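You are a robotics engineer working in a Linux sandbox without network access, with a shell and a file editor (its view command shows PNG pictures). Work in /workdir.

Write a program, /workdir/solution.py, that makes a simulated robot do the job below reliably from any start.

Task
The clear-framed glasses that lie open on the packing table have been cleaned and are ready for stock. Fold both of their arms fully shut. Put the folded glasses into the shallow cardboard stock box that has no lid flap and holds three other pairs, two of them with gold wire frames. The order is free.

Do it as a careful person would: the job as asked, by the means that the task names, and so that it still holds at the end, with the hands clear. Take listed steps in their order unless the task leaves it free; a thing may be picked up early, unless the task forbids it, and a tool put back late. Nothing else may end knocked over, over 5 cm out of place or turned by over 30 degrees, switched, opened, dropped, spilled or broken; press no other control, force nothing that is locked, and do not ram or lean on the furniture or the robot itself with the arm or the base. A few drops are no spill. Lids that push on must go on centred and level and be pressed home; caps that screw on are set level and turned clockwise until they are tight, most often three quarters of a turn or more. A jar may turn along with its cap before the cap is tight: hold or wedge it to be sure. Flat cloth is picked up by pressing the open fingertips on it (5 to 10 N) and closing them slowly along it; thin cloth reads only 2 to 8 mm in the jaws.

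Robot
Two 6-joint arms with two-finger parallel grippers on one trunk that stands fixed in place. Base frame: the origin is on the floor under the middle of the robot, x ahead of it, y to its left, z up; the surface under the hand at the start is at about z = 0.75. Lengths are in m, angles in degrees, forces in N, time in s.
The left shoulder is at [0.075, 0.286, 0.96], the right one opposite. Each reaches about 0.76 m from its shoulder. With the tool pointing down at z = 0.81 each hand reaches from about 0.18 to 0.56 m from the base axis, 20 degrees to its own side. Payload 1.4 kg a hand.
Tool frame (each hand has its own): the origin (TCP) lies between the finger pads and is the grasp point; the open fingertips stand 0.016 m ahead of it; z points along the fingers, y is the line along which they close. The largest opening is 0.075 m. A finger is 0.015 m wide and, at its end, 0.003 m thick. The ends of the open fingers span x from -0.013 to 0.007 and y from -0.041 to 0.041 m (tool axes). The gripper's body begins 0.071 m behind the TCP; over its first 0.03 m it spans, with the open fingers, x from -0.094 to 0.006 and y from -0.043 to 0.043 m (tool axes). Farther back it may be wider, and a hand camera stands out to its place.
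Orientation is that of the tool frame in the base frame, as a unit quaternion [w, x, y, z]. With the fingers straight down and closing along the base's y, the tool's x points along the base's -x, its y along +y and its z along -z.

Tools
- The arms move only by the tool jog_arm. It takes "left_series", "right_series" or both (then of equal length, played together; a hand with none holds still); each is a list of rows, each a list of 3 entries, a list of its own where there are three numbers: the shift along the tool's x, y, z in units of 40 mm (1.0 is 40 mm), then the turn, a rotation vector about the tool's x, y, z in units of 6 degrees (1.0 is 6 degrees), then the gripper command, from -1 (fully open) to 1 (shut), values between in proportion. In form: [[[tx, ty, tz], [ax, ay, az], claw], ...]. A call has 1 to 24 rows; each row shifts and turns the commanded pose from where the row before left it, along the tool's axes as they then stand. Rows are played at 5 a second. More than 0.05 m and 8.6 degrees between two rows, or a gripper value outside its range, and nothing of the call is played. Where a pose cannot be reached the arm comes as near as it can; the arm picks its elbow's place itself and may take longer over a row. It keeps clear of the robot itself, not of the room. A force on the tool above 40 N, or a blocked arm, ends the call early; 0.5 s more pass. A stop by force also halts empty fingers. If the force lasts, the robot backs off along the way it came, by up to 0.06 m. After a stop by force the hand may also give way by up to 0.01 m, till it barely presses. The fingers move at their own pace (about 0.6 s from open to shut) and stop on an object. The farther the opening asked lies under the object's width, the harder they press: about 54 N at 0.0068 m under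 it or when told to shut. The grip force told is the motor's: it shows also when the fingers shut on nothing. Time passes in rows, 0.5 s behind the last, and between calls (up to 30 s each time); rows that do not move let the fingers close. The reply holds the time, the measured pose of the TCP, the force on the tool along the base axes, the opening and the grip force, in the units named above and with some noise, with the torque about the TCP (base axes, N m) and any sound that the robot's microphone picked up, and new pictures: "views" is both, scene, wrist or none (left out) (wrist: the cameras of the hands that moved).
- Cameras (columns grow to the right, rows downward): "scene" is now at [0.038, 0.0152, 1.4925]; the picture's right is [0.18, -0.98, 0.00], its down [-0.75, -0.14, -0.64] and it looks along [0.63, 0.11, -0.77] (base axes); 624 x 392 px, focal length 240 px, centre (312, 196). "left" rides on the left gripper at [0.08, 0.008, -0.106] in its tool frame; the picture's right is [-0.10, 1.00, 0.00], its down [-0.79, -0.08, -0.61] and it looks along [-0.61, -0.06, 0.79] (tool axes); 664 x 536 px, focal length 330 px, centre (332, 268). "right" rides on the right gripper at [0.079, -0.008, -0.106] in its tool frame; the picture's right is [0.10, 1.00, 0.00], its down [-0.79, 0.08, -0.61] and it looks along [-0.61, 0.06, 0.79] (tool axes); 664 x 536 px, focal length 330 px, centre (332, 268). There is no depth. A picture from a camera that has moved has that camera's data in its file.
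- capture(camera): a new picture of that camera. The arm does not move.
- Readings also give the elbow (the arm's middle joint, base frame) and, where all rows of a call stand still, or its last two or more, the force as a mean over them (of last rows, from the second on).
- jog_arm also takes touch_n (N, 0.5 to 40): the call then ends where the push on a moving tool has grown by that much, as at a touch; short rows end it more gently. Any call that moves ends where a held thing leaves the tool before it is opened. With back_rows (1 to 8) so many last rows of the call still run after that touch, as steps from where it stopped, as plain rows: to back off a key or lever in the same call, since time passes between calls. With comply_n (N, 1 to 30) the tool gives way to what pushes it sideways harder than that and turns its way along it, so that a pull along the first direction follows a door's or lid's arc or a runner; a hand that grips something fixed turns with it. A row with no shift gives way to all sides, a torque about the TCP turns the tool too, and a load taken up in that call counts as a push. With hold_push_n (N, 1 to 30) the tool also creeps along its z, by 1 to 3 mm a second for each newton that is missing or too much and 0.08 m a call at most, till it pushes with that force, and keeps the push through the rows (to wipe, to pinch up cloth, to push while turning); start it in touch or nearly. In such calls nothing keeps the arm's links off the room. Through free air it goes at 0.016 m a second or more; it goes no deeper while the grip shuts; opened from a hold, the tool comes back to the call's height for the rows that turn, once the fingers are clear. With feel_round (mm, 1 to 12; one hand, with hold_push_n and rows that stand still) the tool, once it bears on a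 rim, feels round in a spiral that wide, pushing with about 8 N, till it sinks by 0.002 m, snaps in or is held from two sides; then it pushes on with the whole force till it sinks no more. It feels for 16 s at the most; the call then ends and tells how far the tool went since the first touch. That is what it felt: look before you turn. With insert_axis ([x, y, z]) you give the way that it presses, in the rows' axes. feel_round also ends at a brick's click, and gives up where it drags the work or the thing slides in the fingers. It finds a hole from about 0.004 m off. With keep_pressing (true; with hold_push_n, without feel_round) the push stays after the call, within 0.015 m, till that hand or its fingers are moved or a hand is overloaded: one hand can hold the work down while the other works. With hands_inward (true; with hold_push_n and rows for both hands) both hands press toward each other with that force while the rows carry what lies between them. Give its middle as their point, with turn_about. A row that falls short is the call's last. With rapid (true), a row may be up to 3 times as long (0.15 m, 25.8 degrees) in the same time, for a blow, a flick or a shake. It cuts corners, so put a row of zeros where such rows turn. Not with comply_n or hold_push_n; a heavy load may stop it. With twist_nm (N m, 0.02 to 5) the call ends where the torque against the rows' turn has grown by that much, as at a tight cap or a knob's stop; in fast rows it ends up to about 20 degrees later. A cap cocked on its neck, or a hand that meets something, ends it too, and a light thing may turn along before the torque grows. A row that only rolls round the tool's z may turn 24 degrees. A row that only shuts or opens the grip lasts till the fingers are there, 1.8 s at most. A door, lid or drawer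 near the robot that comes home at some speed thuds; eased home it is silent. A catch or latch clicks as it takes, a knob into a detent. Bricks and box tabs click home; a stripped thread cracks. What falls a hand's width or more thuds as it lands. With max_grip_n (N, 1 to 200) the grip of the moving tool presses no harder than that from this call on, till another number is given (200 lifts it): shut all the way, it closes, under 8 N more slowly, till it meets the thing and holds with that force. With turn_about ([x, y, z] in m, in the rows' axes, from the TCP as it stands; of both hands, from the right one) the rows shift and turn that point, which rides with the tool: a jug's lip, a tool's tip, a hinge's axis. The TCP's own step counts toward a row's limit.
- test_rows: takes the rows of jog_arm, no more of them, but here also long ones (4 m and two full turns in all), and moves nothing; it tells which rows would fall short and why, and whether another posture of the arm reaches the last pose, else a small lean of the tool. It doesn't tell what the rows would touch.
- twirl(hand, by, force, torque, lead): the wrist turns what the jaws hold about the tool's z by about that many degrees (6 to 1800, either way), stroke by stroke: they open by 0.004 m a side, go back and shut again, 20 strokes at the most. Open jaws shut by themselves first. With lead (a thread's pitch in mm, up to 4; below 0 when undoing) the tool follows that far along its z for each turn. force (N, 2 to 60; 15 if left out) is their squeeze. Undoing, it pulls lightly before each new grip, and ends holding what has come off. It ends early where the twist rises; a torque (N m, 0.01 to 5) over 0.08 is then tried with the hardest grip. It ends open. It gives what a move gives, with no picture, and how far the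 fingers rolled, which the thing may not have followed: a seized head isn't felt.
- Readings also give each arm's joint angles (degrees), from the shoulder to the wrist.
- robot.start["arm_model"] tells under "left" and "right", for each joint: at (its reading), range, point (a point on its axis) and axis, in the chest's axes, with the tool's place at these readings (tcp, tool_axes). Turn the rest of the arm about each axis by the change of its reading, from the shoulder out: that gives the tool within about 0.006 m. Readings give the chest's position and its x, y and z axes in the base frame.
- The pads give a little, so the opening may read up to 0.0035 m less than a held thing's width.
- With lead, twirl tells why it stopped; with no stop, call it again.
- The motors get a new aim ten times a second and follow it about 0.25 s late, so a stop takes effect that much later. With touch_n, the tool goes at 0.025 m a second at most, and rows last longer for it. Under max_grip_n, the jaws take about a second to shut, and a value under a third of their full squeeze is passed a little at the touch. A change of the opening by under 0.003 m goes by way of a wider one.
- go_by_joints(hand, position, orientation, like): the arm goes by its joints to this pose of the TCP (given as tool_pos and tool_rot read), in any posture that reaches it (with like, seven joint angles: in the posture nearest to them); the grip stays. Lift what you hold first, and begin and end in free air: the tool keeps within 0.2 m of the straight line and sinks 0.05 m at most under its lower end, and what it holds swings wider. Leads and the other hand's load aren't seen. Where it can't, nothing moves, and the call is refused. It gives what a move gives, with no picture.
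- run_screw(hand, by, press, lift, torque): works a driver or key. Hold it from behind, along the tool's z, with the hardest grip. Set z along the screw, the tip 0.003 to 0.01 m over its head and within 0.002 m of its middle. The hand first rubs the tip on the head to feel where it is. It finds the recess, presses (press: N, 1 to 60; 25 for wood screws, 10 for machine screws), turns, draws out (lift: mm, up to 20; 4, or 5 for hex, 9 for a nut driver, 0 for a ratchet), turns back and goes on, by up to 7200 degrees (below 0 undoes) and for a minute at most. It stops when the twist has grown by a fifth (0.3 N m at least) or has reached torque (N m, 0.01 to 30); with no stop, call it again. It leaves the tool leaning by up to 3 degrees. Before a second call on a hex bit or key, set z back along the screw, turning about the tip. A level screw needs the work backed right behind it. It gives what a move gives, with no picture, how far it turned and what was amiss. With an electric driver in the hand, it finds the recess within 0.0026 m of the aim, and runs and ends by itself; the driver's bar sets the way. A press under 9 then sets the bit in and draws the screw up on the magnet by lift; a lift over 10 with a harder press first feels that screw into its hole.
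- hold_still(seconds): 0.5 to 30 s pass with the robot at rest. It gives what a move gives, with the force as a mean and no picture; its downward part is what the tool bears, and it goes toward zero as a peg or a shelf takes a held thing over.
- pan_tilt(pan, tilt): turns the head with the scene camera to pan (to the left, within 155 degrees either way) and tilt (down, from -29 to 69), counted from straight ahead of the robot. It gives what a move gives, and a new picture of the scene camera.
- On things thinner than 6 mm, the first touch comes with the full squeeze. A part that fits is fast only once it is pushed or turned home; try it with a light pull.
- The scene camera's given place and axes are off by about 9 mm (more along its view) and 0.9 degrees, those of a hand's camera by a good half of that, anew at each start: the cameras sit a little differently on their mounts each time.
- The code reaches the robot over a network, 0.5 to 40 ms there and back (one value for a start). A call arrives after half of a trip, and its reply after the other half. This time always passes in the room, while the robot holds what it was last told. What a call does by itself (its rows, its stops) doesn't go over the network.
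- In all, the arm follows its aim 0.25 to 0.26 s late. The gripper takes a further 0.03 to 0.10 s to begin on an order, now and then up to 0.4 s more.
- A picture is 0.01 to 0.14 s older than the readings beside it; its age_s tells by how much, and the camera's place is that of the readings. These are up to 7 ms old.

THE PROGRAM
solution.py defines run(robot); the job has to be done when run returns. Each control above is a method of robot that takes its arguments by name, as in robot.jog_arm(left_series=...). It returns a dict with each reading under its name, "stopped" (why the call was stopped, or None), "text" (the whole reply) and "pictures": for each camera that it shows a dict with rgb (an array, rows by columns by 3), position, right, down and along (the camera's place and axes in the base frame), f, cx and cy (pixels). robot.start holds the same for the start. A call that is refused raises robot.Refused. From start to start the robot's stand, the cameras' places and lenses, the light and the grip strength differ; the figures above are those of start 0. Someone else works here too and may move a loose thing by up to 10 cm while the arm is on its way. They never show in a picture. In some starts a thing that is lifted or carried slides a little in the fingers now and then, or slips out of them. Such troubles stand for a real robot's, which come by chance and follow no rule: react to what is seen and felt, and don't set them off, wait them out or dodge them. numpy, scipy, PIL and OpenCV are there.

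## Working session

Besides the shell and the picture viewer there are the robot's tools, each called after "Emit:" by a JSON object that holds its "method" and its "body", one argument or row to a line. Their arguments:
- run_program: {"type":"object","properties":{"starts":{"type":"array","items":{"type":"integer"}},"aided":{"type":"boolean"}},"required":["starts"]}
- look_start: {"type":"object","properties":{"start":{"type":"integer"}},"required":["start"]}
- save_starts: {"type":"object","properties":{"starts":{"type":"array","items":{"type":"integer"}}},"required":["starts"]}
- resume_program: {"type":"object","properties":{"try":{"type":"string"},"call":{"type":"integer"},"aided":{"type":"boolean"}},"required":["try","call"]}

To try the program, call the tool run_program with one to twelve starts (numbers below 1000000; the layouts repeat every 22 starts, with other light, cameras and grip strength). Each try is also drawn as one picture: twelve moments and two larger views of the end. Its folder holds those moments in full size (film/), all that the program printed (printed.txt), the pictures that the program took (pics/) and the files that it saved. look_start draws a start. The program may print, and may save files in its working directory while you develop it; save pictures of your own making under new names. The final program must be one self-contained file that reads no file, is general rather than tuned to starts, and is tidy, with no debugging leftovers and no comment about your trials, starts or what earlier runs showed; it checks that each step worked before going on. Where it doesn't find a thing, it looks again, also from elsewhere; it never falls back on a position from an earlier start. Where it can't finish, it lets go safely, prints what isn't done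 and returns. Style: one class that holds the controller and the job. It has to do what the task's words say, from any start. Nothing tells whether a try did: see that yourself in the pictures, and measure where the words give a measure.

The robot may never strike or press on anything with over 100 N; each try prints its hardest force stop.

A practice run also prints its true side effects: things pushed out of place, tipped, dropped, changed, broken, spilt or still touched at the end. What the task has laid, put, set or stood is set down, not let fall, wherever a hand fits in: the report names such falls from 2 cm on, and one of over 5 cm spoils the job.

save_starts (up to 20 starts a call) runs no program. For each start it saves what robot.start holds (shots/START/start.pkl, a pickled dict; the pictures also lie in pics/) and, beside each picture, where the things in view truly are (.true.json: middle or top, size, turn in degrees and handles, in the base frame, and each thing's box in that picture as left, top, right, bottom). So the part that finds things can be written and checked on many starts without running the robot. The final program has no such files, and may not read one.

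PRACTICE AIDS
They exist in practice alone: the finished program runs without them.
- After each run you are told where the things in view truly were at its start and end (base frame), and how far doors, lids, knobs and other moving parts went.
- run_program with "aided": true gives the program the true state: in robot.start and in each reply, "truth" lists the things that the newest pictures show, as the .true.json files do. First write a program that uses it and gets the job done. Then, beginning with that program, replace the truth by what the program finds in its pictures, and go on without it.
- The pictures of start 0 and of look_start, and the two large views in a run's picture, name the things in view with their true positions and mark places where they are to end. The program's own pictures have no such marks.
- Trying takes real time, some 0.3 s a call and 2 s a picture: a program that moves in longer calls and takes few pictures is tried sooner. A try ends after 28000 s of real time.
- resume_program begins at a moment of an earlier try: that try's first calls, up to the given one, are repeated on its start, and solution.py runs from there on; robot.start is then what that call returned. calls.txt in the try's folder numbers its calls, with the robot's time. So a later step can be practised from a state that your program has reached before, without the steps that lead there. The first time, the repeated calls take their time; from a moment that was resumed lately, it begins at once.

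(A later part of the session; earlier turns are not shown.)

View /workdir/tmp/a.png

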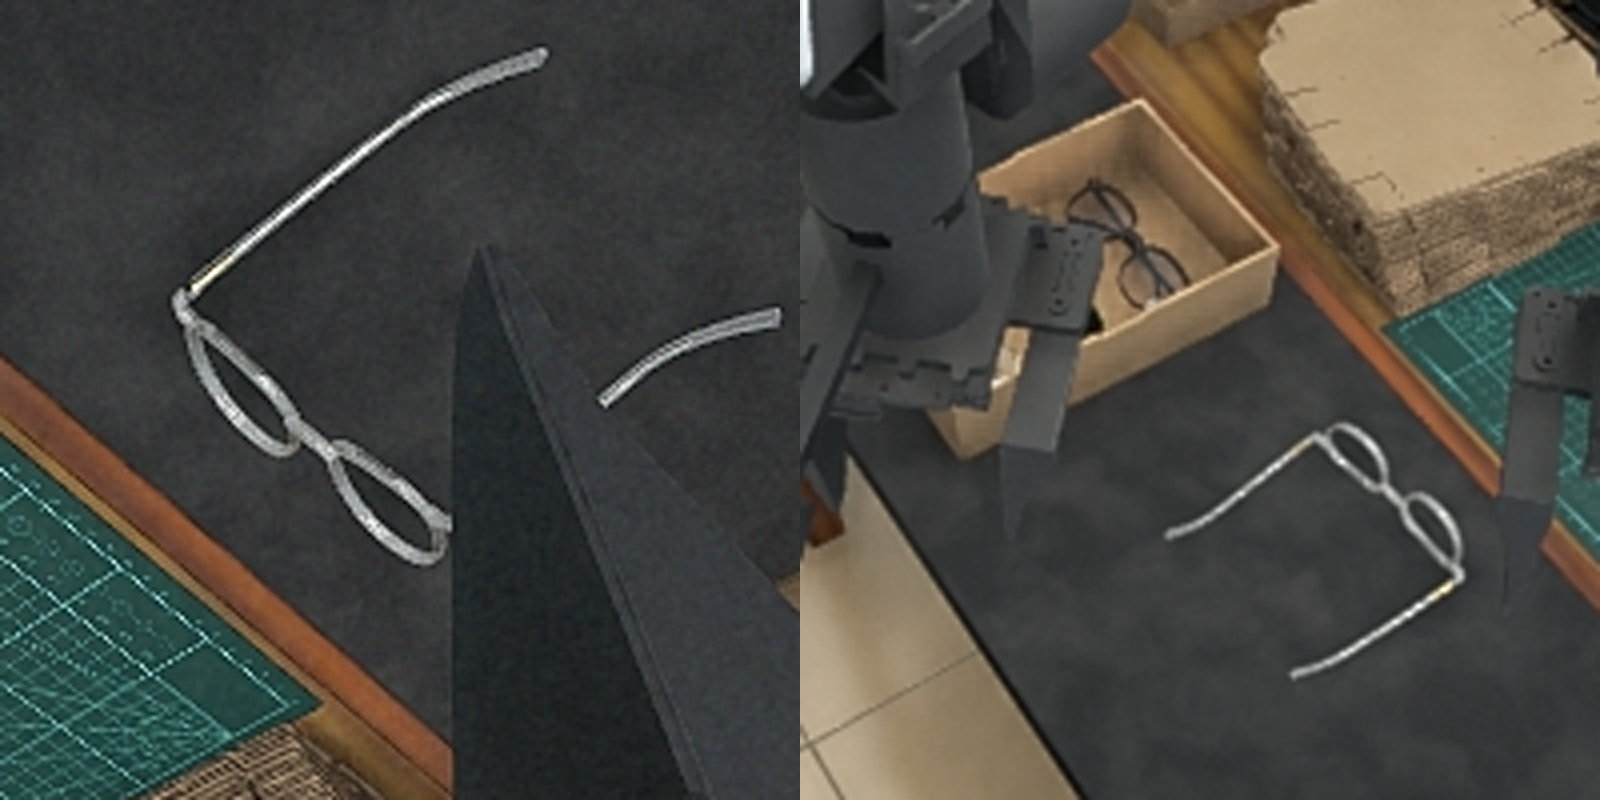

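```bash
cd /workdir; mkdir -p dev; cat > dev/kin.py <<'EOF'
import numpy as np, pickle
from scipy.spatial.transform import Rotation as Rot
from scipy.optimize import least_squares
IDX=[0,1,3,4,5,6]
class Arm:
    def __init__(s,start,hand):
        m=start['arm_model'][hand]
        C=np.array(start['chest axes']).T; c=np.array(start['chest position'])
        s.at=np.radians(np.array(m['at'])[IDX]); s.rng=np.radians(np.array(m['range'])[IDX])
        s.P=np.array(m['point'])[IDX]@C.T+c; s.A=np.array(m['axis'])[IDX]@C.T
        s.A/=np.linalg.norm(s.A,axis=1)[:,None]
        s.p=C@np.array(m['tcp'])+c; s.R=Rot.from_matrix(C@np.array(m['tool_axes']).T).as_matrix()
    def fk(s,q,full=False):
        R=np.eye(3);t=np.zeros(3);Ps=[];As=[]
        for i in range(6):
            P=R@s.P[i]+t;A=R@s.A[i];Ps.append(P);As.append(A)
            Ri=Rot.from_rotvec(A*(q[i]-s.at[i])).as_matrix()
            R=Ri@R;t=Ri@(t-P)+P
        if full: return R@s.p+t,R@s.R,np.array(Ps),np.array(As)
        return R@s.p+t,R@s.R
    def ik(s,p,R,q0=None,it=60):
        q=s.at.copy() if q0 is None else q0.copy()
        for _ in range(it):
            pp,RR,P,A=s.fk(q,True)
            e=np.r_[p-pp,0.2*Rot.from_matrix(R@RR.T).as_rotvec()]
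            if np.linalg.norm(e)<1e-4: break
            J=np.vstack([np.cross(A,pp-P).T,0.2*A.T])
            dq=J.T@np.linalg.solve(J@J.T+1e-4*np.eye(6),e)
            dq*=min(1,0.3/np.abs(dq).max())
            q=np.clip(q+dq,s.rng[:,0],s.rng[:,1])
        return q,np.linalg.norm(e)
def toolR(yaw,tilt=0,taz=None):
    """yaw: heading of tool -x ; tilt: lean of the fingers toward azimuth taz"""
    if taz is None: taz=yaw
    R0=np.array([[-1,0,0],[0,1,0],[0,0,-1.]])
    a=np.radians(taz)
    return Rot.from_rotvec(np.radians(tilt)*np.array([np.sin(a),-np.cos(a),0])).as_matrix()@Rot.from_euler('z',yaw,degrees=True).as_matrix()@R0
if __name__=='__main__':
    d=pickle.load(open('/workdir/shots/0/start.pkl','rb'))
    np.set_printoptions(precision=3,suppress=True,linewidth=150)
    for h in ['left','right']:
        a=Arm(d,h)
        print(h); print(a.fk(np.radians([0,0,90,0,90,0]),True))
    sh={'left':np.array([.06,.3]),'right':np.array([.06,-.3])}
    for h,p in [('right',(.568,-.16,.775)),('right',(.568,-.089,.775)),('right',(.498,-.089,.775)),('left',(.568,-.16,.775)),('left',(.568,-.089,.775)),('left',(.498,-.089,.775)),('left',(.694,.086,.79)),('left',(.694,.156,.79)),('left',(.66,.12,.79)),('left',(.623,.156,.79)),('left',(.45,0,.76)),('right',(.45,0,.76)),('left',(.40,-.05,.76))]:
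        a=Arm(d,h);p=np.array(p);az=np.degrees(np.arctan2(*(p[:2]-sh[h])[::-1]))
        out=[]
        for roll in [0,45,90,-90]:
            for tilt in range(0,90,5):
                q,e=a.ik(p,toolR(az+roll,tilt,az))
                if e<1e-3: out.append((roll,tilt));break
        print(h,p,round(az),round(np.linalg.norm(p[:2]-sh[h]),3),out)
EOF
python3 dev/kin.py
python3 -c "
import pickle,cv2,numpy as np
# top-down maps
ims=[]
for s in [2,8,9]:
    d=pickle.load(open(f'shots/{s}/start.pkl','rb'))
    p=d['pictures']['scene']
    xs=np.linspace(0.95,0.1,600);ys=np.linspace(0.4,-0.45,600)
    X,Y=np.meshgrid(xs,ys,indexing='ij')
    P=np.stack([X,Y,0*X+.75],-1)-p['position']
    z=P@p['along'];u=p['cx']+p['f']*(P@p['right'])/z;v=p['cy']+p['f']*(P@p['down'])/z
    im=cv2.remap(p['rgb'][:,:,::-1],u.astype('f4'),v.astype('f4'),1)
    for x in np.arange(.2,.95,.1):
        r=int((0.95-x)/.85*599);cv2.line(im,(0,r),(599,r),(0,255,255),1);cv2.putText(im,'%.1f'%x,(0,r),0,.5,(0,0,255))
    for y in np.arange(-.4,.4,.1):
        r=int((0.4-y)/.85*599);cv2.line(im,(r,0),(r,599),(0,255,255),1);cv2.putText(im,'%.1f'%y,(r,15),0,.5,(0,0,255))
    ims.append(im)
cv2.imwrite('tmp/a.png',np.hstack(ims))
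"
```

```text
left
(array([0.565, 0.3  , 1.24 ]), array([[ 0., -0.,  1.],
       [ 0.,  1.,  0.],
       [-1.,  0.,  0.]]), array([[0.06 , 0.3  , 0.919],
       [0.08 , 0.3  , 0.96 ],
       [0.08 , 0.3  , 1.224],
       [0.325, 0.3  , 1.284],
       [0.399, 0.3  , 1.324],
       [0.434, 0.3  , 1.284]]), array([[ 0.,  0., -1.],
       [-0.,  1.,  0.],
       [-0.,  1.,  0.],
       [-0.,  1., -0.],
       [ 0.,  0.,  1.],
       [-1., -0., -0.]]))
right
(array([ 0.565, -0.3  ,  1.24 ]), array([[-0., -0.,  1.],
       [-0.,  1.,  0.],
       [-1., -0., -0.]]), array([[ 0.06 , -0.3  ,  0.919],
       [ 0.08 , -0.3  ,  0.96 ],
       [ 0.08 , -0.3  ,  1.224],
       [ 0.325, -0.3  ,  1.284],
       [ 0.399, -0.3  ,  1.324],
       [ 0.434, -0.3  ,  1.284]]), array([[ 0.,  0.,  1.],
       [-0.,  1.,  0.],
       [-0.,  1., -0.],
       [-0.,  1., -0.],
       [ 0.,  0., -1.],
       [ 1.,  0., -0.]]))
right [ 0.568 -0.16   0.775] 15 0.527 [(0, 10), (45, 10), (90, 0), (-90, 0)]
right [ 0.568 -0.089  0.775] 23 0.55 [(0, 15), (45, 15), (90, 5), (-90, 5)]
right [ 0.498 -0.089  0.775] 26 0.486 [(0, 0), (45, 0), (90, 0), (-90, 0)]
left [ 0.568 -0.16   0.775] -42 0.685 [(0, 50), (45, 50), (90, 40), (-90, 40)]
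left [ 0.568 -0.089  0.775] -37 0.64 [(0, 40), (45, 35), (90, 30), (-90, 30)]
left [ 0.498 -0.089  0.775] -42 0.586 [(0, 25), (45, 20), (90, 15), (-90, 15)]
left [0.694 0.086 0.79 ] -19 0.669 [(0, 45), (45, 45), (90, 35), (-90, 35)]
left [0.694 0.156 0.79 ] -13 0.65 [(0, 40), (45, 40), (90, 30), (-90, 30)]
left [0.66 0.12 0.79] -17 0.626 [(0, 35), (45, 30), (90, 25), (-90, 25)]
left [0.623 0.156 0.79 ] -14 0.581 [(0, 25), (45, 20), (90, 15), (-90, 15)]
left [0.45 0.   0.76] -38 0.492 [(0, 0), (45, 0), (90, 0), (-90, 0)]
right [0.45 0.   0.76] 38 0.492 [(0, 0), (45, 0), (90, 0), (-90, 0)]
left [ 0.4  -0.05  0.76] -46 0.488 [(0, 0), (45, 0), (90, 0), (-90, 0)]
```

View /workdir/tmp/a.png

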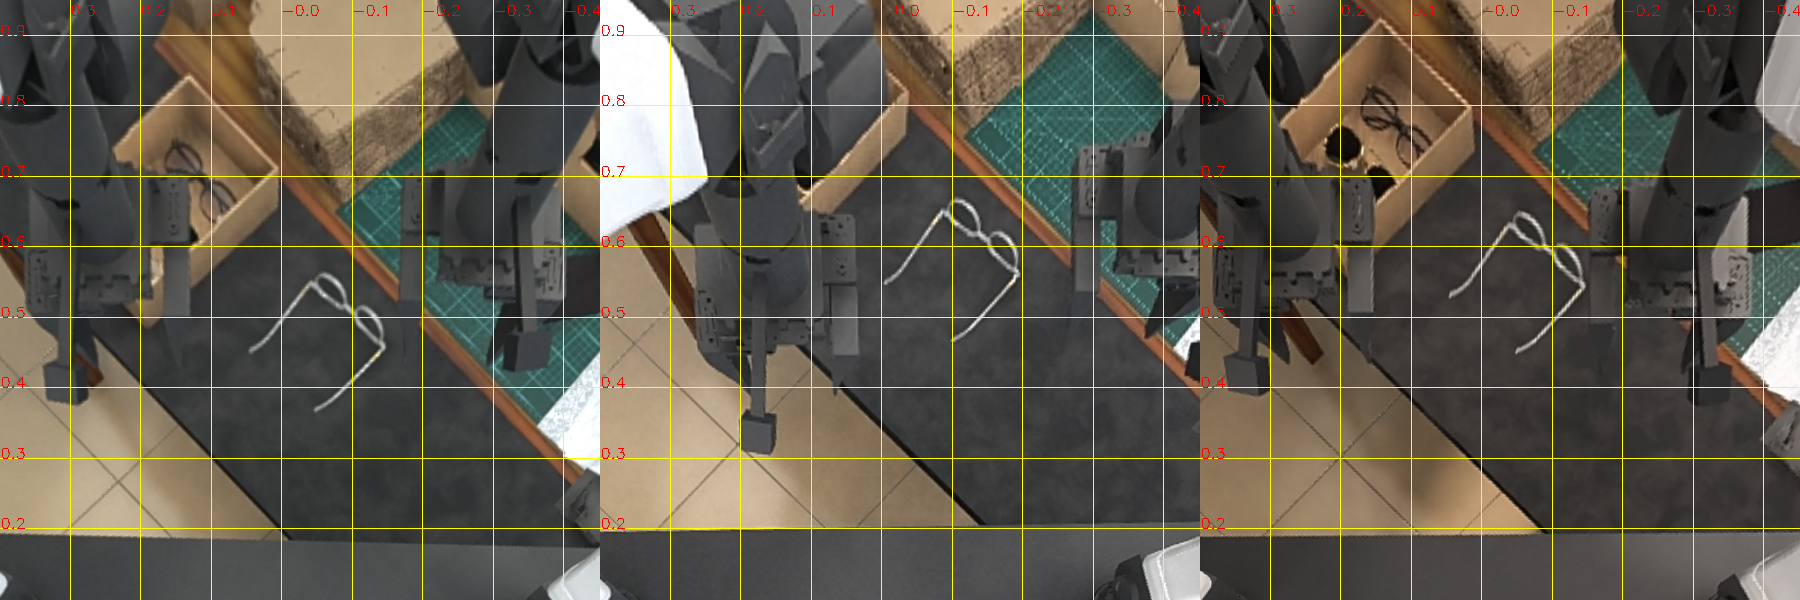

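```bash
cd /workdir; cat > dev/base.py <<'EOF'
import numpy as np, pickle, cv2, os
from scipy.spatial.transform import Rotation as Rot
np.set_printoptions(precision=4,suppress=True,linewidth=160)
def toolR(yaw,tilt=0,taz=None):
    if taz is None: taz=yaw
    R0=np.array([[-1,0,0],[0,1,0],[0,0,-1.]])
    a=np.radians(taz)
    return Rot.from_rotvec(np.radians(tilt)*np.array([np.sin(a),-np.cos(a),0])).as_matrix()@Rot.from_euler('z',yaw,degrees=True).as_matrix()@R0
def quatR(q): return Rot.from_quat([q[1],q[2],q[3],q[0]]).as_matrix()
class B:
    def __init__(s,robot):
        s.r=robot; s.o=robot.start; s.log=[]
        s.cmd={h:s.pose(h) for h in('left','right')}
        s.claw={h:1-2*s.o[h+'_width']/0.075 for h in('left','right')}
    def pose(s,h): return np.array(s.o[h+'_tool_pos']),quatR(s.o[h+'_tool_rot'])
    def rows(s,h,p,R,n):
        p0,R0=s.cmd[h]; rv=Rot.from_matrix(R0.T@R).as_rotvec()/n; dp=(p-p0)/n; out=[];Rc=R0
        for i in range(n):
            out.append([(Rc.T@dp/0.04).tolist(),(np.degrees(rv)/6).tolist(),float(np.clip(s.claw[h],-1,1))])
            Rc=Rc@Rot.from_rotvec(rv).as_matrix()
        s.cmd[h]=(np.array(p,float),R); return out
    def move(s,step=0.03,rstep=8,**kw):
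        g={h:kw.pop(h) for h in('left','right') if h in kw}
        n=1
        for h,(p,R) in g.items():
            p0,R0=s.cmd[h]
            n=max(n,int(np.ceil(np.linalg.norm(p-p0)/step)),int(np.ceil(np.degrees(Rot.from_matrix(R0.T@R).magnitude())/rstep)))
        rr={h:s.rows(h,np.array(p,float),R,n) for h,(p,R) in g.items()}
        for i in range(0,n,24):
            s.o=s.r.jog_arm(**{h+'_series':rr[h][i:i+24] for h in rr},**kw)
            if s.o['stopped']: print('STOP',s.o['stopped']);break
        for h in g:
            p,R=s.pose(h)
            print('t%.1f'%s.o['t'],h,'cmd',s.cmd[h][0],'err mm',(1e3*(p-s.cmd[h][0])).round(1),'deg',np.degrees(Rot.from_matrix(R@s.cmd[h][1].T).as_rotvec()).round(1),'F',s.o[h+'_force'],'w',s.o[h+'_width'])
        return s.o
    def grip(s,h,w,n=1,**kw):
        s.claw[h]=1-2*w/0.075
        s.o=s.r.jog_arm(**{h+'_series':[[[0,0,0],[0,0,0],s.claw[h]]]*n},**kw)
        print('grip',h,s.o[h+'_width'],s.o[h+'_grasp_force'],s.o['stopped'])
    def snap(s,c,tag=''):
        o=s.r.capture(camera=c); s.log.append((tag,c,o)); 
        if 'left_tool_pos' in o: s.o=o
        return o
    def save(s): pickle.dump(s.log,open('log.pkl','wb'))
    def truth(s,o,name,near=None):
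        T=[t for t in o.get('truth',[]) if t['name']==name]
        if near is not None: T.sort(key=lambda t:np.linalg.norm(np.array(t['centre'])-near))
        return T[0] if T else None
EOF
cat > dev/e1.py <<'EOF'
def view(target,R,dist,off=24):
    a=np.radians(off)
    d=R@np.array([-np.sin(a),0,np.cos(a)])
    return target-d*dist-R@np.array([.08,0,-.106])
def run(robot):
    b=B(robot); print(robot.start['truth'])
    print(os.getcwd(),os.listdir('.'),os.path.exists('/workdir/dev'))
    G=np.array([0.498,-0.089,0.765]); C=G+0.05*np.array([-.78,.63,0])
    b.move(left=(np.array([.3,.38,1.0]),toolR(0)),right=(np.array([.3,-.40,1.0]),toolR(0)))
    print(b.o['text'])
    for i in range(3): b.move(left=b.cmd['left'])
    o=robot.pan_tilt(pan=0,tilt=52); b.log.append(('scene','scene',o)); print(o['text'])
    for yaw,tilt,taz,dist,tg in [(25,0,25,.26,C),(25,0,25,.21,C),(50,0,25,.21,C),(50,20,25,.21,C),(100,10,100,.2,C),(140,10,140,.2,G),(140,25,100,.2,G),(50,35,50,.2,C),(-40,10,-40,.2,C),(-40,0,-40,.19,G)]:
        R=toolR(yaw,tilt,taz); p=view(tg,R,dist); p[2]=max(p[2],.83)
        b.move(right=(p,R)); print(b.o['right_joint angles']); b.snap('right',f'{yaw} {tilt} {taz} {dist}')
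    b.move(right=(b.cmd['right'][0]+[0,0,.1],toolR(0)))
    b.move(right=(np.array([.3,-.40,1.0]),toolR(0)))
    for yaw,tilt,taz,dist,tg in [(-40,10,-40,.25,C),(-40,25,-40,.21,C),(-40,45,-40,.21,C)]:
        R=toolR(yaw,tilt,taz); p=view(tg,R,dist); p[2]=max(p[2],.82)
        b.move(left=(p,R)); print(b.o['left_joint angles']); b.snap('left',f'{yaw} {tilt} {taz} {dist}')
    b.move(left=(b.cmd['left'][0]+[0,0,.1],toolR(-20,20)))
    X=np.array([.623,.156,.78])
    for yaw,tilt,taz,dist,tg in [(-14,20,-14,.28,X),(-45,20,-14,.24,X),(45,20,-14,.24,X)]:
        R=toolR(yaw,tilt,taz); p=view(tg,R,dist); p[2]=max(p[2],.86)
        b.move(left=(p,R)); print(b.o['left_joint angles']); b.snap('left',f'{yaw} {tilt} {taz} {dist}')
    for w in [.05,.025,.01,0]:
        b.grip('left',w); b.snap('left',f'w{w}')
    b.save()
EOF
cat dev/base.py dev/e1.py > solution.py
```

```text
(no output)
```

Emit:
{"method": "run_program", "body": {
  "starts": [2],
  "aided": true
}}

```text
start 2: the program ran to its end; ended at 45 s after 48 calls; force stops 0; side effects: none; picture: runs/004_start2/film.png
truly, at the start (base frame, m): right temple arm middle [0.489, 0.003, 0.758], turned to 0.5 degrees (shut 88.0, open 0.0); left temple arm middle [0.406, -0.093, 0.757], turned to 4.0 degrees (shut 85.0, open 0.0); clear glasses middle [0.498, -0.089, 0.773], turned -129.0 degrees; left stock box top [0.623, 0.156, 0.753], turned -135.0 degrees; gold wire glasses middle [0.565, 0.214, 0.766], turned -133.0 degrees; left temple arm middle [0.57, 0.204, 0.755], turned to 85.0 degrees (shut 85.0, open 0.0); right temple arm middle [0.576, 0.212, 0.761], turned to 87.6 degrees (shut 88.0, open 0.0); gold pilot sunglasses middle [0.615, 0.165, 0.766], turned -137.0 degrees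; left stock box middle [0.623, 0.156, 0.779], turned -135.0 degrees; clear plastic bag middle [0.406, -0.458, 0.753], its own corners [[0.356, -0.358, 0.755], [0.298, -0.429, 0.751], [0.461, -0.562, 0.751], [0.519, -0.491, 0.755]], 100% lying open; clear plastic bag middle [0.388, -0.479, 0.758], its own corners [[0.327, -0.385, 0.759], [0.277, -0.462, 0.762], [0.452, -0.576, 0.753], [0.503, -0.5, 0.759]], 100% lying open; clear plastic bag middle [0.39, -0.48, 0.755], its own corners [[0.316, -0.397, 0.754], [0.28, -0.48, 0.764], [0.47, -0.566, 0.753], [0.507, -0.482, 0.759]], 100% lying open; cutting mat middle [0.597, -0.335, 0.751], turned -135.0 degrees; black lens cloth middle [0.55, -0.411, 0.754], its own corners [[0.536, -0.321, 0.752], [0.557, -0.398, 0.753], [0.553, -0.494, 0.769], [0.558, -0.417, 0.753]], 73% lying open; brown oval glasses middle [0.664, 0.115, 0.766], turned -135.0 degrees; clear plastic bag middle [0.412, -0.508, 0.761], its own corners [[0.329, -0.434, 0.761], [0.302, -0.521, 0.765], [0.501, -0.584, 0.761], [0.529, -0.497, 0.762]], 100% lying open
truly, at the end (base frame, m): right temple arm middle [0.466, -0.017, 0.758], turned to 0.0 degrees (shut 88.0, open 0.0); left temple arm middle [0.381, -0.105, 0.757], turned to 8.7 degrees (shut 85.0, open 0.0); clear glasses middle [0.468, -0.11, 0.773], turned -133.0 degrees; left stock box top [0.623, 0.156, 0.753], turned -135.0 degrees; gold pilot sunglasses middle [0.615, 0.165, 0.766], turned -137.0 degrees; left stock box middle [0.623, 0.156, 0.779], turned -135.0 degrees; gold wire glasses middle [0.565, 0.214, 0.766], turned -133.0 degrees; right temple arm middle [0.626, 0.161, 0.761], turned to 87.6 degrees (shut 88.0, open 0.0); left temple arm middle [0.619, 0.154, 0.755],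 turned to 85.0 degrees (shut 85.0, open 0.0); right temple arm middle [0.576, 0.212, 0.761], turned to 87.6 degrees (shut 88.0, open 0.0); left temple arm middle [0.57, 0.204, 0.755], turned to 85.0 degrees (shut 85.0, open 0.0); brown oval glasses middle [0.664, 0.115, 0.766], turned -135.0 degrees; right temple arm middle [0.674, 0.113, 0.761], turned to 87.6 degrees (shut 88.0, open 0.0); left temple arm middle [0.668, 0.106, 0.755], turned to 85.0 degrees (shut 85.0, open 0.0); corner tab middle [0.714, -0.051, 0.807], turned to 5.0 degrees (shut 0.0, open 90.0); corner tab middle [0.712, -0.052, 0.804], turned to 0.0 degrees (shut 0.0, open 90.0)
truly, parts that move: right temple arm turns from 88 (shut) to 0 (open) degrees: 0.5 at the start, 0.5 to 0.5 on the way, 0.5 at the end; left temple arm turns from 85 (shut) to 0 (open) degrees: 4 at the start, 4 to 4 on the way, 4 at the end; left temple arm turns from 85 (shut) to 0 (open) degrees: 85 at the start, 85 to 85 on the way, 85 at the end; right temple arm turns from 88 (shut) to 0 (open) degrees: 87.6 at the start, 87.6 to 87.6 on the way, 87.6 at the end; left temple arm turns from 85 (shut) to 0 (open) degrees: 4 at the start, 4 to 4 on the way, 4 at the end; corner tab turns from 0 (shut) to 90 (open) degrees: 0 at the start, 0 to 0 on the way, 0 at the end; corner tab turns from 0 (shut) to 90 (open) degrees: 5 at the start, 5 to 5 on the way, 5 at the end; left temple arm turns from 85 (shut) to 0 (open) degrees: 85 at the start, 85 to 85 on the way, 85 at the end
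41.1, 77.6, 90.1, -17.1]
t12.4 right cmd [ 0.4292 -0.0739  0.844 ] err mm [ 2.9 -0.2  0.1] deg [ 0.1 -0.  -0.3] F [5.6, 3.3, -0.1] w 0.075
[34.1, 32.5, 0.0, 94.4, 33.4, 93.1, -16.2]
t14.4 right cmd [ 0.4615 -0.0719  0.8403] err mm [-1.   1.   2.7] deg [-0.1 -0.5  0.1] F [-8.1, -4.9, -0.5] w 0.075
[31.5, 47.1, 0.0, 68.4, 60.5, 81.0, -68.2]
t15.9 right cmd [ 0.5092 -0.0984  0.8403] err mm [-2.2  1.8  3.1] deg [ 0.3 -0.2 -0.1] F [-10.7, -4.9, -1.2] w 0.075
[26.0, 55.4, 0.0, 53.1, 75.2, 80.8, -114.3]
t16.9 right cmd [ 0.5046 -0.1217  0.8341] err mm [ 0.7 11.9 -4.9] deg [-9.6  2.3  0.4] F [4.8, 2.9, -0.3] w 0.075
[22.0, 49.3, 0.0, 67.8, 63.3, 73.6, -117.6]
t19.6 right cmd [ 0.43   -0.0921  0.83  ] err mm [-0.4 10.5 -2.7] deg [-9.2  2.2  0.4] F [5.1, 2.4, -0.6] w 0.075
[30.5, 28.1, 0.0, 107.0, 18.6, 84.5, -20.0]
t22.7 right cmd [ 0.4478 -0.0481  0.8403] err mm [ 1.  10.8 -3.5] deg [-8.8  1.   0.4] F [-10.0, -8.4, -0.5] w 0.075
[34.8, 57.7, 0.0, 50.6, 74.8, 106.3, 74.2]
t23.8 right cmd [ 0.5001 -0.0907  0.8326] err mm [23.9 40.3  6.6] deg [-5.6 -9.8 -0.7] F [-12.0, -8.4, -3.5] w 0.075
[26.9, 69.7, 0.0, 26.7, 77.5, 99.4, 67.2]
t24.6 right cmd [ 0.5001 -0.0907  0.9326] err mm [ 40.3  49.9 -84.2] deg [  1.6 -14.9 -39.4] F [-15.2, -7.8, -3.7] w 0.075
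t27.7 right cmd [ 0.3 -0.4  1. ] err mm [-164.   222.7  -80.9] deg [ -9.   -4.3 -38.3] F [3.8, 0.7, 2.0] w 0.075
t31.3 left cmd [ 0.4264 -0.0301  0.8818] err mm [0.2 1.6 4.4] deg [-0.5 -0.2  0.4] F [-3.9, 3.3, 0.2] w 0.075
[41.7, 56.8, 0.0, 41.0, 71.7, 90.1, 2.2]
t32.2 left cmd [ 0.4274 -0.031   0.8405] err mm [ -1.6   3.8 -12.3] deg [0.7 1.7 0.2] F [2.8, -0.5, -2.3] w 0.075
[41.7, 42.8, 0.0, 81.2, 32.7, 90.3, 2.1]
t33.4 left cmd [ 0.4096 -0.016   0.8219] err mm [ 1.3  1.3 -4.8] deg [0.2 0.9 0.3] F [4.0, -3.6, -1.9] w 0.075
[42.2, 29.3, 0.0, 116.9, -10.4, 91.4, 2.1]
t34.8 left cmd [ 0.4096 -0.016   0.9219] err mm [-1.6  1.1 -0.3] deg [-0.2  0.1 -0.5] F [-8.3, 7.7, -3.7] w 0.075
t37.2 left cmd [0.5424 0.1761 0.9092] err mm [0.3 0.  3.8] deg [ 0.2 -0.4  0.3] F [8.1, -1.7, 1.2] w 0.075
[14.5, 44.0, 0.0, 59.0, 56.6, 90.5, 0.6]
t38.5 left cmd [0.5738 0.1776 0.8813] err mm [-1.8  0.2  5.8] deg [-0.  -0.   0.4] F [-11.5, 3.2, -1.7] w 0.075
[16.0, 51.8, 0.0, 51.3, 56.7, 90.8, -28.8]
t41.5 left cmd [0.5735 0.1528 0.8833] err mm [-0.7 -2.  -6.1] deg [ 0.5  0.6 -0.6] F [4.4, -0.1, -0.6] w 0.075
[12.1, 50.7, 0.0, 56.5, 53.5, 89.5, 56.5]
grip left 0.05 0.1 None
grip left 0.025 0.1 None
grip left 0.01 0.0 None
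grip left 0.0 41.0 None
```

```bash
cd /workdir; ls runs/004_start2 runs/004_start2/pics runs/004_start2/film; head -c 6000 runs/004_start2/printed.txt | tail -c 3300; head -20 runs/004_start2/calls.txt
```

```text
runs/004_start2:
calls.txt
film
film.png
log.pkl
pics
printed.txt
solution.py

runs/004_start2/film:
00_0s.png
01_6s.png
02_11s.png
03_11s.png
04_17s.png
05_23s.png
06_28s.png
07_33s.png
08_39s.png
09_39s.png
10_44s.png
11_45s.png

runs/004_start2/pics:
000_left.json
000_left.png
000_right.json
000_right.png
000_scene.json
000_scene.png
005_scene.json
005_scene.png
007_right.json
007_right.png
009_right.json
009_right.png
012_right.json
012_right.png
014_right.json
014_right.png
016_right.json
016_right.png
018_right.json
018_right.png
021_right.json
021_right.png
023_right.json
023_right.png
026_right.json
026_right.png
028_right.json
028_right.png
033_left.json
033_left.png
035_left.json
035_left.png
038_left.json
038_left.png
041_left.json
041_left.png
044_left.json
044_left.png
046_left.json
046_left.png
048_left.json
048_left.png
050_left.json
050_left.png
053_left.json
053_left.png
055_left.json
055_left.png
own_corners': [[0.536, -0.321, 0.752], [0.557, -0.398, 0.753], [0.553, -0.494, 0.769], [0.558, -0.417, 0.753]], 'lies_open': 0.73}, {'name': 'brown oval glasses', 'centre': [0.664, 0.115, 0.766], 'size': [0.137, 0.047, 0.016], 'yaw': -135.0, 'tilt': 5, 'foot_top_z': [0.752, 0.78]}, {'name': 'clear plastic bag', 'centre': [0.412, -0.508, 0.761], 'corners': [[0.501, -0.584, 0.761], [0.529, -0.497, 0.762], [0.329, -0.434, 0.761], [0.302, -0.521, 0.765]], 'top_z': 0.769, 'own_corners': [[0.329, -0.434, 0.761], [0.302, -0.521, 0.765], [0.501, -0.584, 0.761], [0.529, -0.497, 0.762]], 'lies_open': 1.0}]
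/workdir/runs/004_start2 ['.link', 'solution.py', 'printed.txt', 'pics'] True
t2.5 left cmd [0.3  0.38 1.  ] err mm [-2.2  0.  -3.7] deg [0.3 0.3 0.2] F [1.4, -1.0, 0.5] w 0.075
t2.5 right cmd [ 0.3 -0.4  1. ] err mm [ 1.8  0.5 -1.5] deg [-0.3 -0.2  0. ] F [-3.7, 2.0, -2.2] w 0.075
t: 2.5
left_tool_pos: [0.2978, 0.38, 0.9963]
left_tool_rot: [-0.003, -0.002, 1.0, 0.003]
left_force: [1.4, -1.0, 0.5]
left_wrist_torque: [0.04, 0.07, 0.07]
left_width: 0.075
left_grasp_force: 0.1
left_joint angles: [-15.6, 4.8, 0.0, 96.0, 79.5, 90.5, -15.4]
left_elbow: [0.1001, 0.311, 1.2231]
right_tool_pos: [0.3018, -0.3995, 0.9985]
right_tool_rot: [0.002, 0.0, 1.0, -0.003]
right_force: [-3.7, 2.0, -2.2]
right_wrist_torque: [-0.05, 0.0, -0.05]
right_width: 0.075
right_grasp_force: 0.0
right_joint angles: [-19.1, 6.4, 0.0, 93.6, 79.7, 90.2, -19.1]
right_elbow: [0.107, -0.316, 1.2221]
left joints allow a turn about the tool's z of: [100.0, -140.0]
right joints allow a turn about the tool's z of: [140.0, -100.0]
chest position: [-0.0, -0.0001, 0.96]
chest axes: [[1.0, 0.0, 0.0], [0.0, 1.0, 0.0], [0.0, 0.0, 1.0]]
head pan, tilt: [11.0, 63.4]
t3.2 left cmd [0.3  0.38 1.  ] err mm [-2.1 -0.1 -3.8] deg [0.3 0.3 0.2] F [-1.3, -1.9, -1.4] w 0.075
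t3.9 left cmd [0.3  0.38 1.  ] err mm [-2.1 -0.1 -3.7] deg [0.3 0.3 0.2] F [-2.6, -0.8, -1.4] w 0.075
t4.6 left cmd [0.3  0.38 1.  ] err mm [-2.  -0.1 -3.7] deg [0.3 0.3 0.2] F [-2.5, -1.8, -0.7] w 0.075
t: 5.8
left_tool_pos: [0.298, 0.3799, 0.9963]
left_tool_rot: [-0.003, -0.002, 1.0, 0.003]
left_force: [-2.2, -2.2, -2.1]
left_wrist_torque: [0.06, 0.04, 0.02]
left_width: 0.075
left_grasp_force: 0.0
left_joint angles: [-15.6, 4.8, 0.0, 95.9, 79.5, 90.4, -15.4]
left_elbow: [0.1001, 0.311, 1.2231]
right_tool_pos: [0.3019, -0.3995, 0.9986]
right_tool_rot: [0.002, 0.0, 1.0, -0.003]
right_force: [-3.1, 2.0, -2.2]
right_wrist_torque: [-0.04, -0.02, 0.01]
right_width: 0.075
right_grasp_force: 0.1
right_joint angles: [-19.1, 6.4, 0.0, 93.6, 79.7, 90.2, -19.1]
right_elbow: [0.107, -0.316, 1.2221]
chest position: [-0.0, -0.0001, 0.96]
chest axes: [[1.0, 0.0, 0.0], [0.0, 1.0, 0.0], [0.0, 0.0, 1.0]]
head pan, tilt: [0.0, 51.9]
t8.9 right cmd [ 0.4357 -0.0684  0.8965] err mm [-4.4  0.7  2.4] deg [ 0.3 -0.3  0.1] F [-9.4, -6.3, -2.5] w 0.075
[31.4, 52.2, 0.0, 47.5, 79.9, 89.9, 6.3]
t9.9 right cmd [ 0.4541 -0.0598  0.8508] err mm [-3.3  2.3  3.8] deg [ 0.2 -0.2 -0. ] F [-8.9, -4.9, -1.5] w 0.075
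[31.2, 60.6, 0.0, 42.0, 77.1, 89.9, 6.3]
t11.2 right cmd [ 0.4555 -0.0616  0.8508] err mm [ 0.8 -0.7  1.6] deg [-0.1 -0.  -0.3] F [-0.4, -1.0, -0.4] w 0.075
[32.6, 61.3, 0.0, 41.1, 77.6, 90.1, -17.1]
t12.4 right cmd [ 0.4292 -0.0739  0.844 ] err mm [ 2.9 -0.2 1 2.5 s jog_arm
2 3.2 s jog_arm
3 3.9 s jog_arm
4 4.6 s jog_arm
5 5.8 s pan_tilt
6 8.9 s jog_arm
7 8.9 s capture
8 9.9 s jog_arm
9 9.9 s capture
10 11.2 s jog_arm
11 11.3 s capture
12 12.4 s jog_arm
13 12.4 s capture
14 14.4 s jog_arm
15 14.4 s capture
16 15.9 s jog_arm
17 15.9 s capture
18 16.9 s jog_arm
19 16.9 s capture
20 19.6 s jog_arm
```

View /workdir/runs/004_start2/film.png

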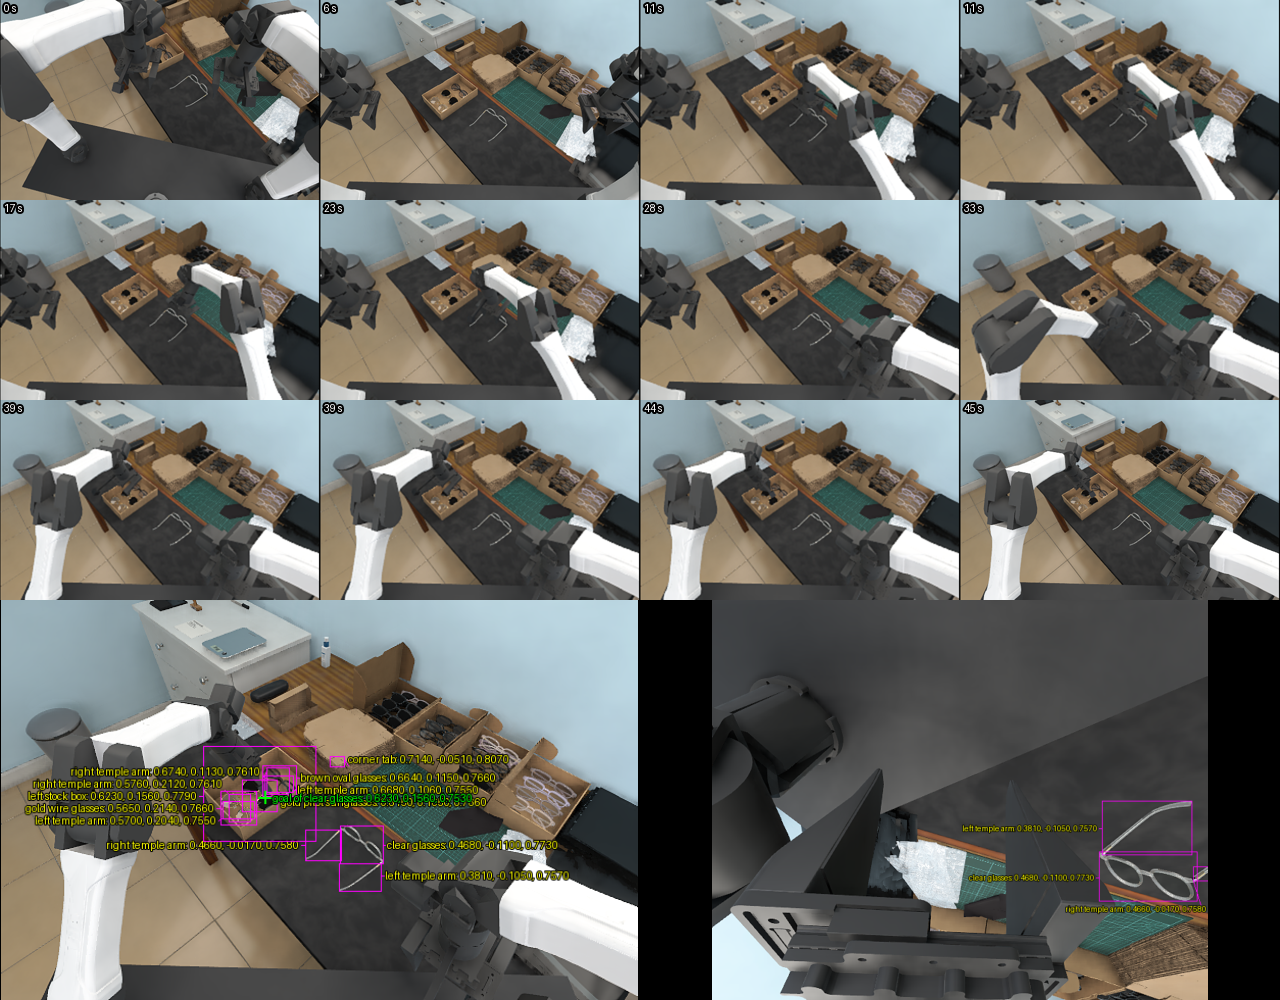

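```bash
cd /workdir; python3 -c "
import pickle,cv2,numpy as np
L=pickle.load(open('runs/004_start2/log.pkl','rb'))
ims=[]
for i,(tag,c,o) in enumerate(L):
    g=[t for t in o['truth'] if t['name']=='clear glasses']
    print(i,tag,c,o.get('t'),g and (g[0]['centre'],g[0]['yaw']))
    if c!='scene':
        im=o['pictures'][c]['rgb'][:,:,::-1].copy(); cv2.putText(im,f'{i} {tag}',(10,30),0,1,(0,0,255),2); ims.append(im)
print(L[1][2].keys()); print(L[1][2]['text'])
cv2.imwrite('tmp/a.png',np.vstack([np.hstack(ims[i*3:i*3+3]) for i in range(3)]))
ims=ims[10:]
cv2.imwrite('tmp/b.png',np.vstack([np.hstack(ims[i*3:i*3+3]) for i in range(2)]+[np.hstack(ims[7:10])]))
"
```

```text
0 scene scene 5.8 ([0.498, -0.089, 0.773], -129.0)
1 25 0 25 0.26 right None ([0.498, -0.089, 0.773], -129.0)
2 25 0 25 0.21 right None ([0.498, -0.089, 0.773], -129.0)
3 50 0 25 0.21 right None ([0.498, -0.089, 0.773], -129.0)
4 50 20 25 0.21 right None ([0.498, -0.089, 0.773], -129.0)
5 100 10 100 0.2 right None ([0.498, -0.089, 0.773], -129.0)
6 140 10 140 0.2 right None ([0.498, -0.089, 0.773], -129.0)
7 140 25 100 0.2 right None ([0.498, -0.089, 0.773], -129.0)
8 50 35 50 0.2 right None ([0.498, -0.089, 0.773], -129.0)
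9 -40 10 -40 0.2 right None ([0.498, -0.089, 0.773], -129.0)
10 -40 0 -40 0.19 right None ([0.498, -0.089, 0.773], -129.0)
11 -40 10 -40 0.25 left None ([0.468, -0.11, 0.773], -133.0)
12 -40 25 -40 0.21 left None ([0.468, -0.11, 0.773], -133.0)
13 -40 45 -40 0.21 left None ([0.468, -0.11, 0.773], -133.0)
14 -14 20 -14 0.28 left None ([0.468, -0.11, 0.773], -133.0)
15 -45 20 -14 0.24 left None ([0.468, -0.11, 0.773], -133.0)
16 45 20 -14 0.24 left None ([0.468, -0.11, 0.773], -133.0)
17 w0.05 left None ([0.468, -0.11, 0.773], -133.0)
18 w0.025 left None ([0.468, -0.11, 0.773], -133.0)
19 w0.01 left None ([0.468, -0.11, 0.773], -133.0)
20 w0 left None ([0.468, -0.11, 0.773], -133.0)
dict_keys(['stopped', 'text', 'taken', 'truth', 'pictures'])
taken
```

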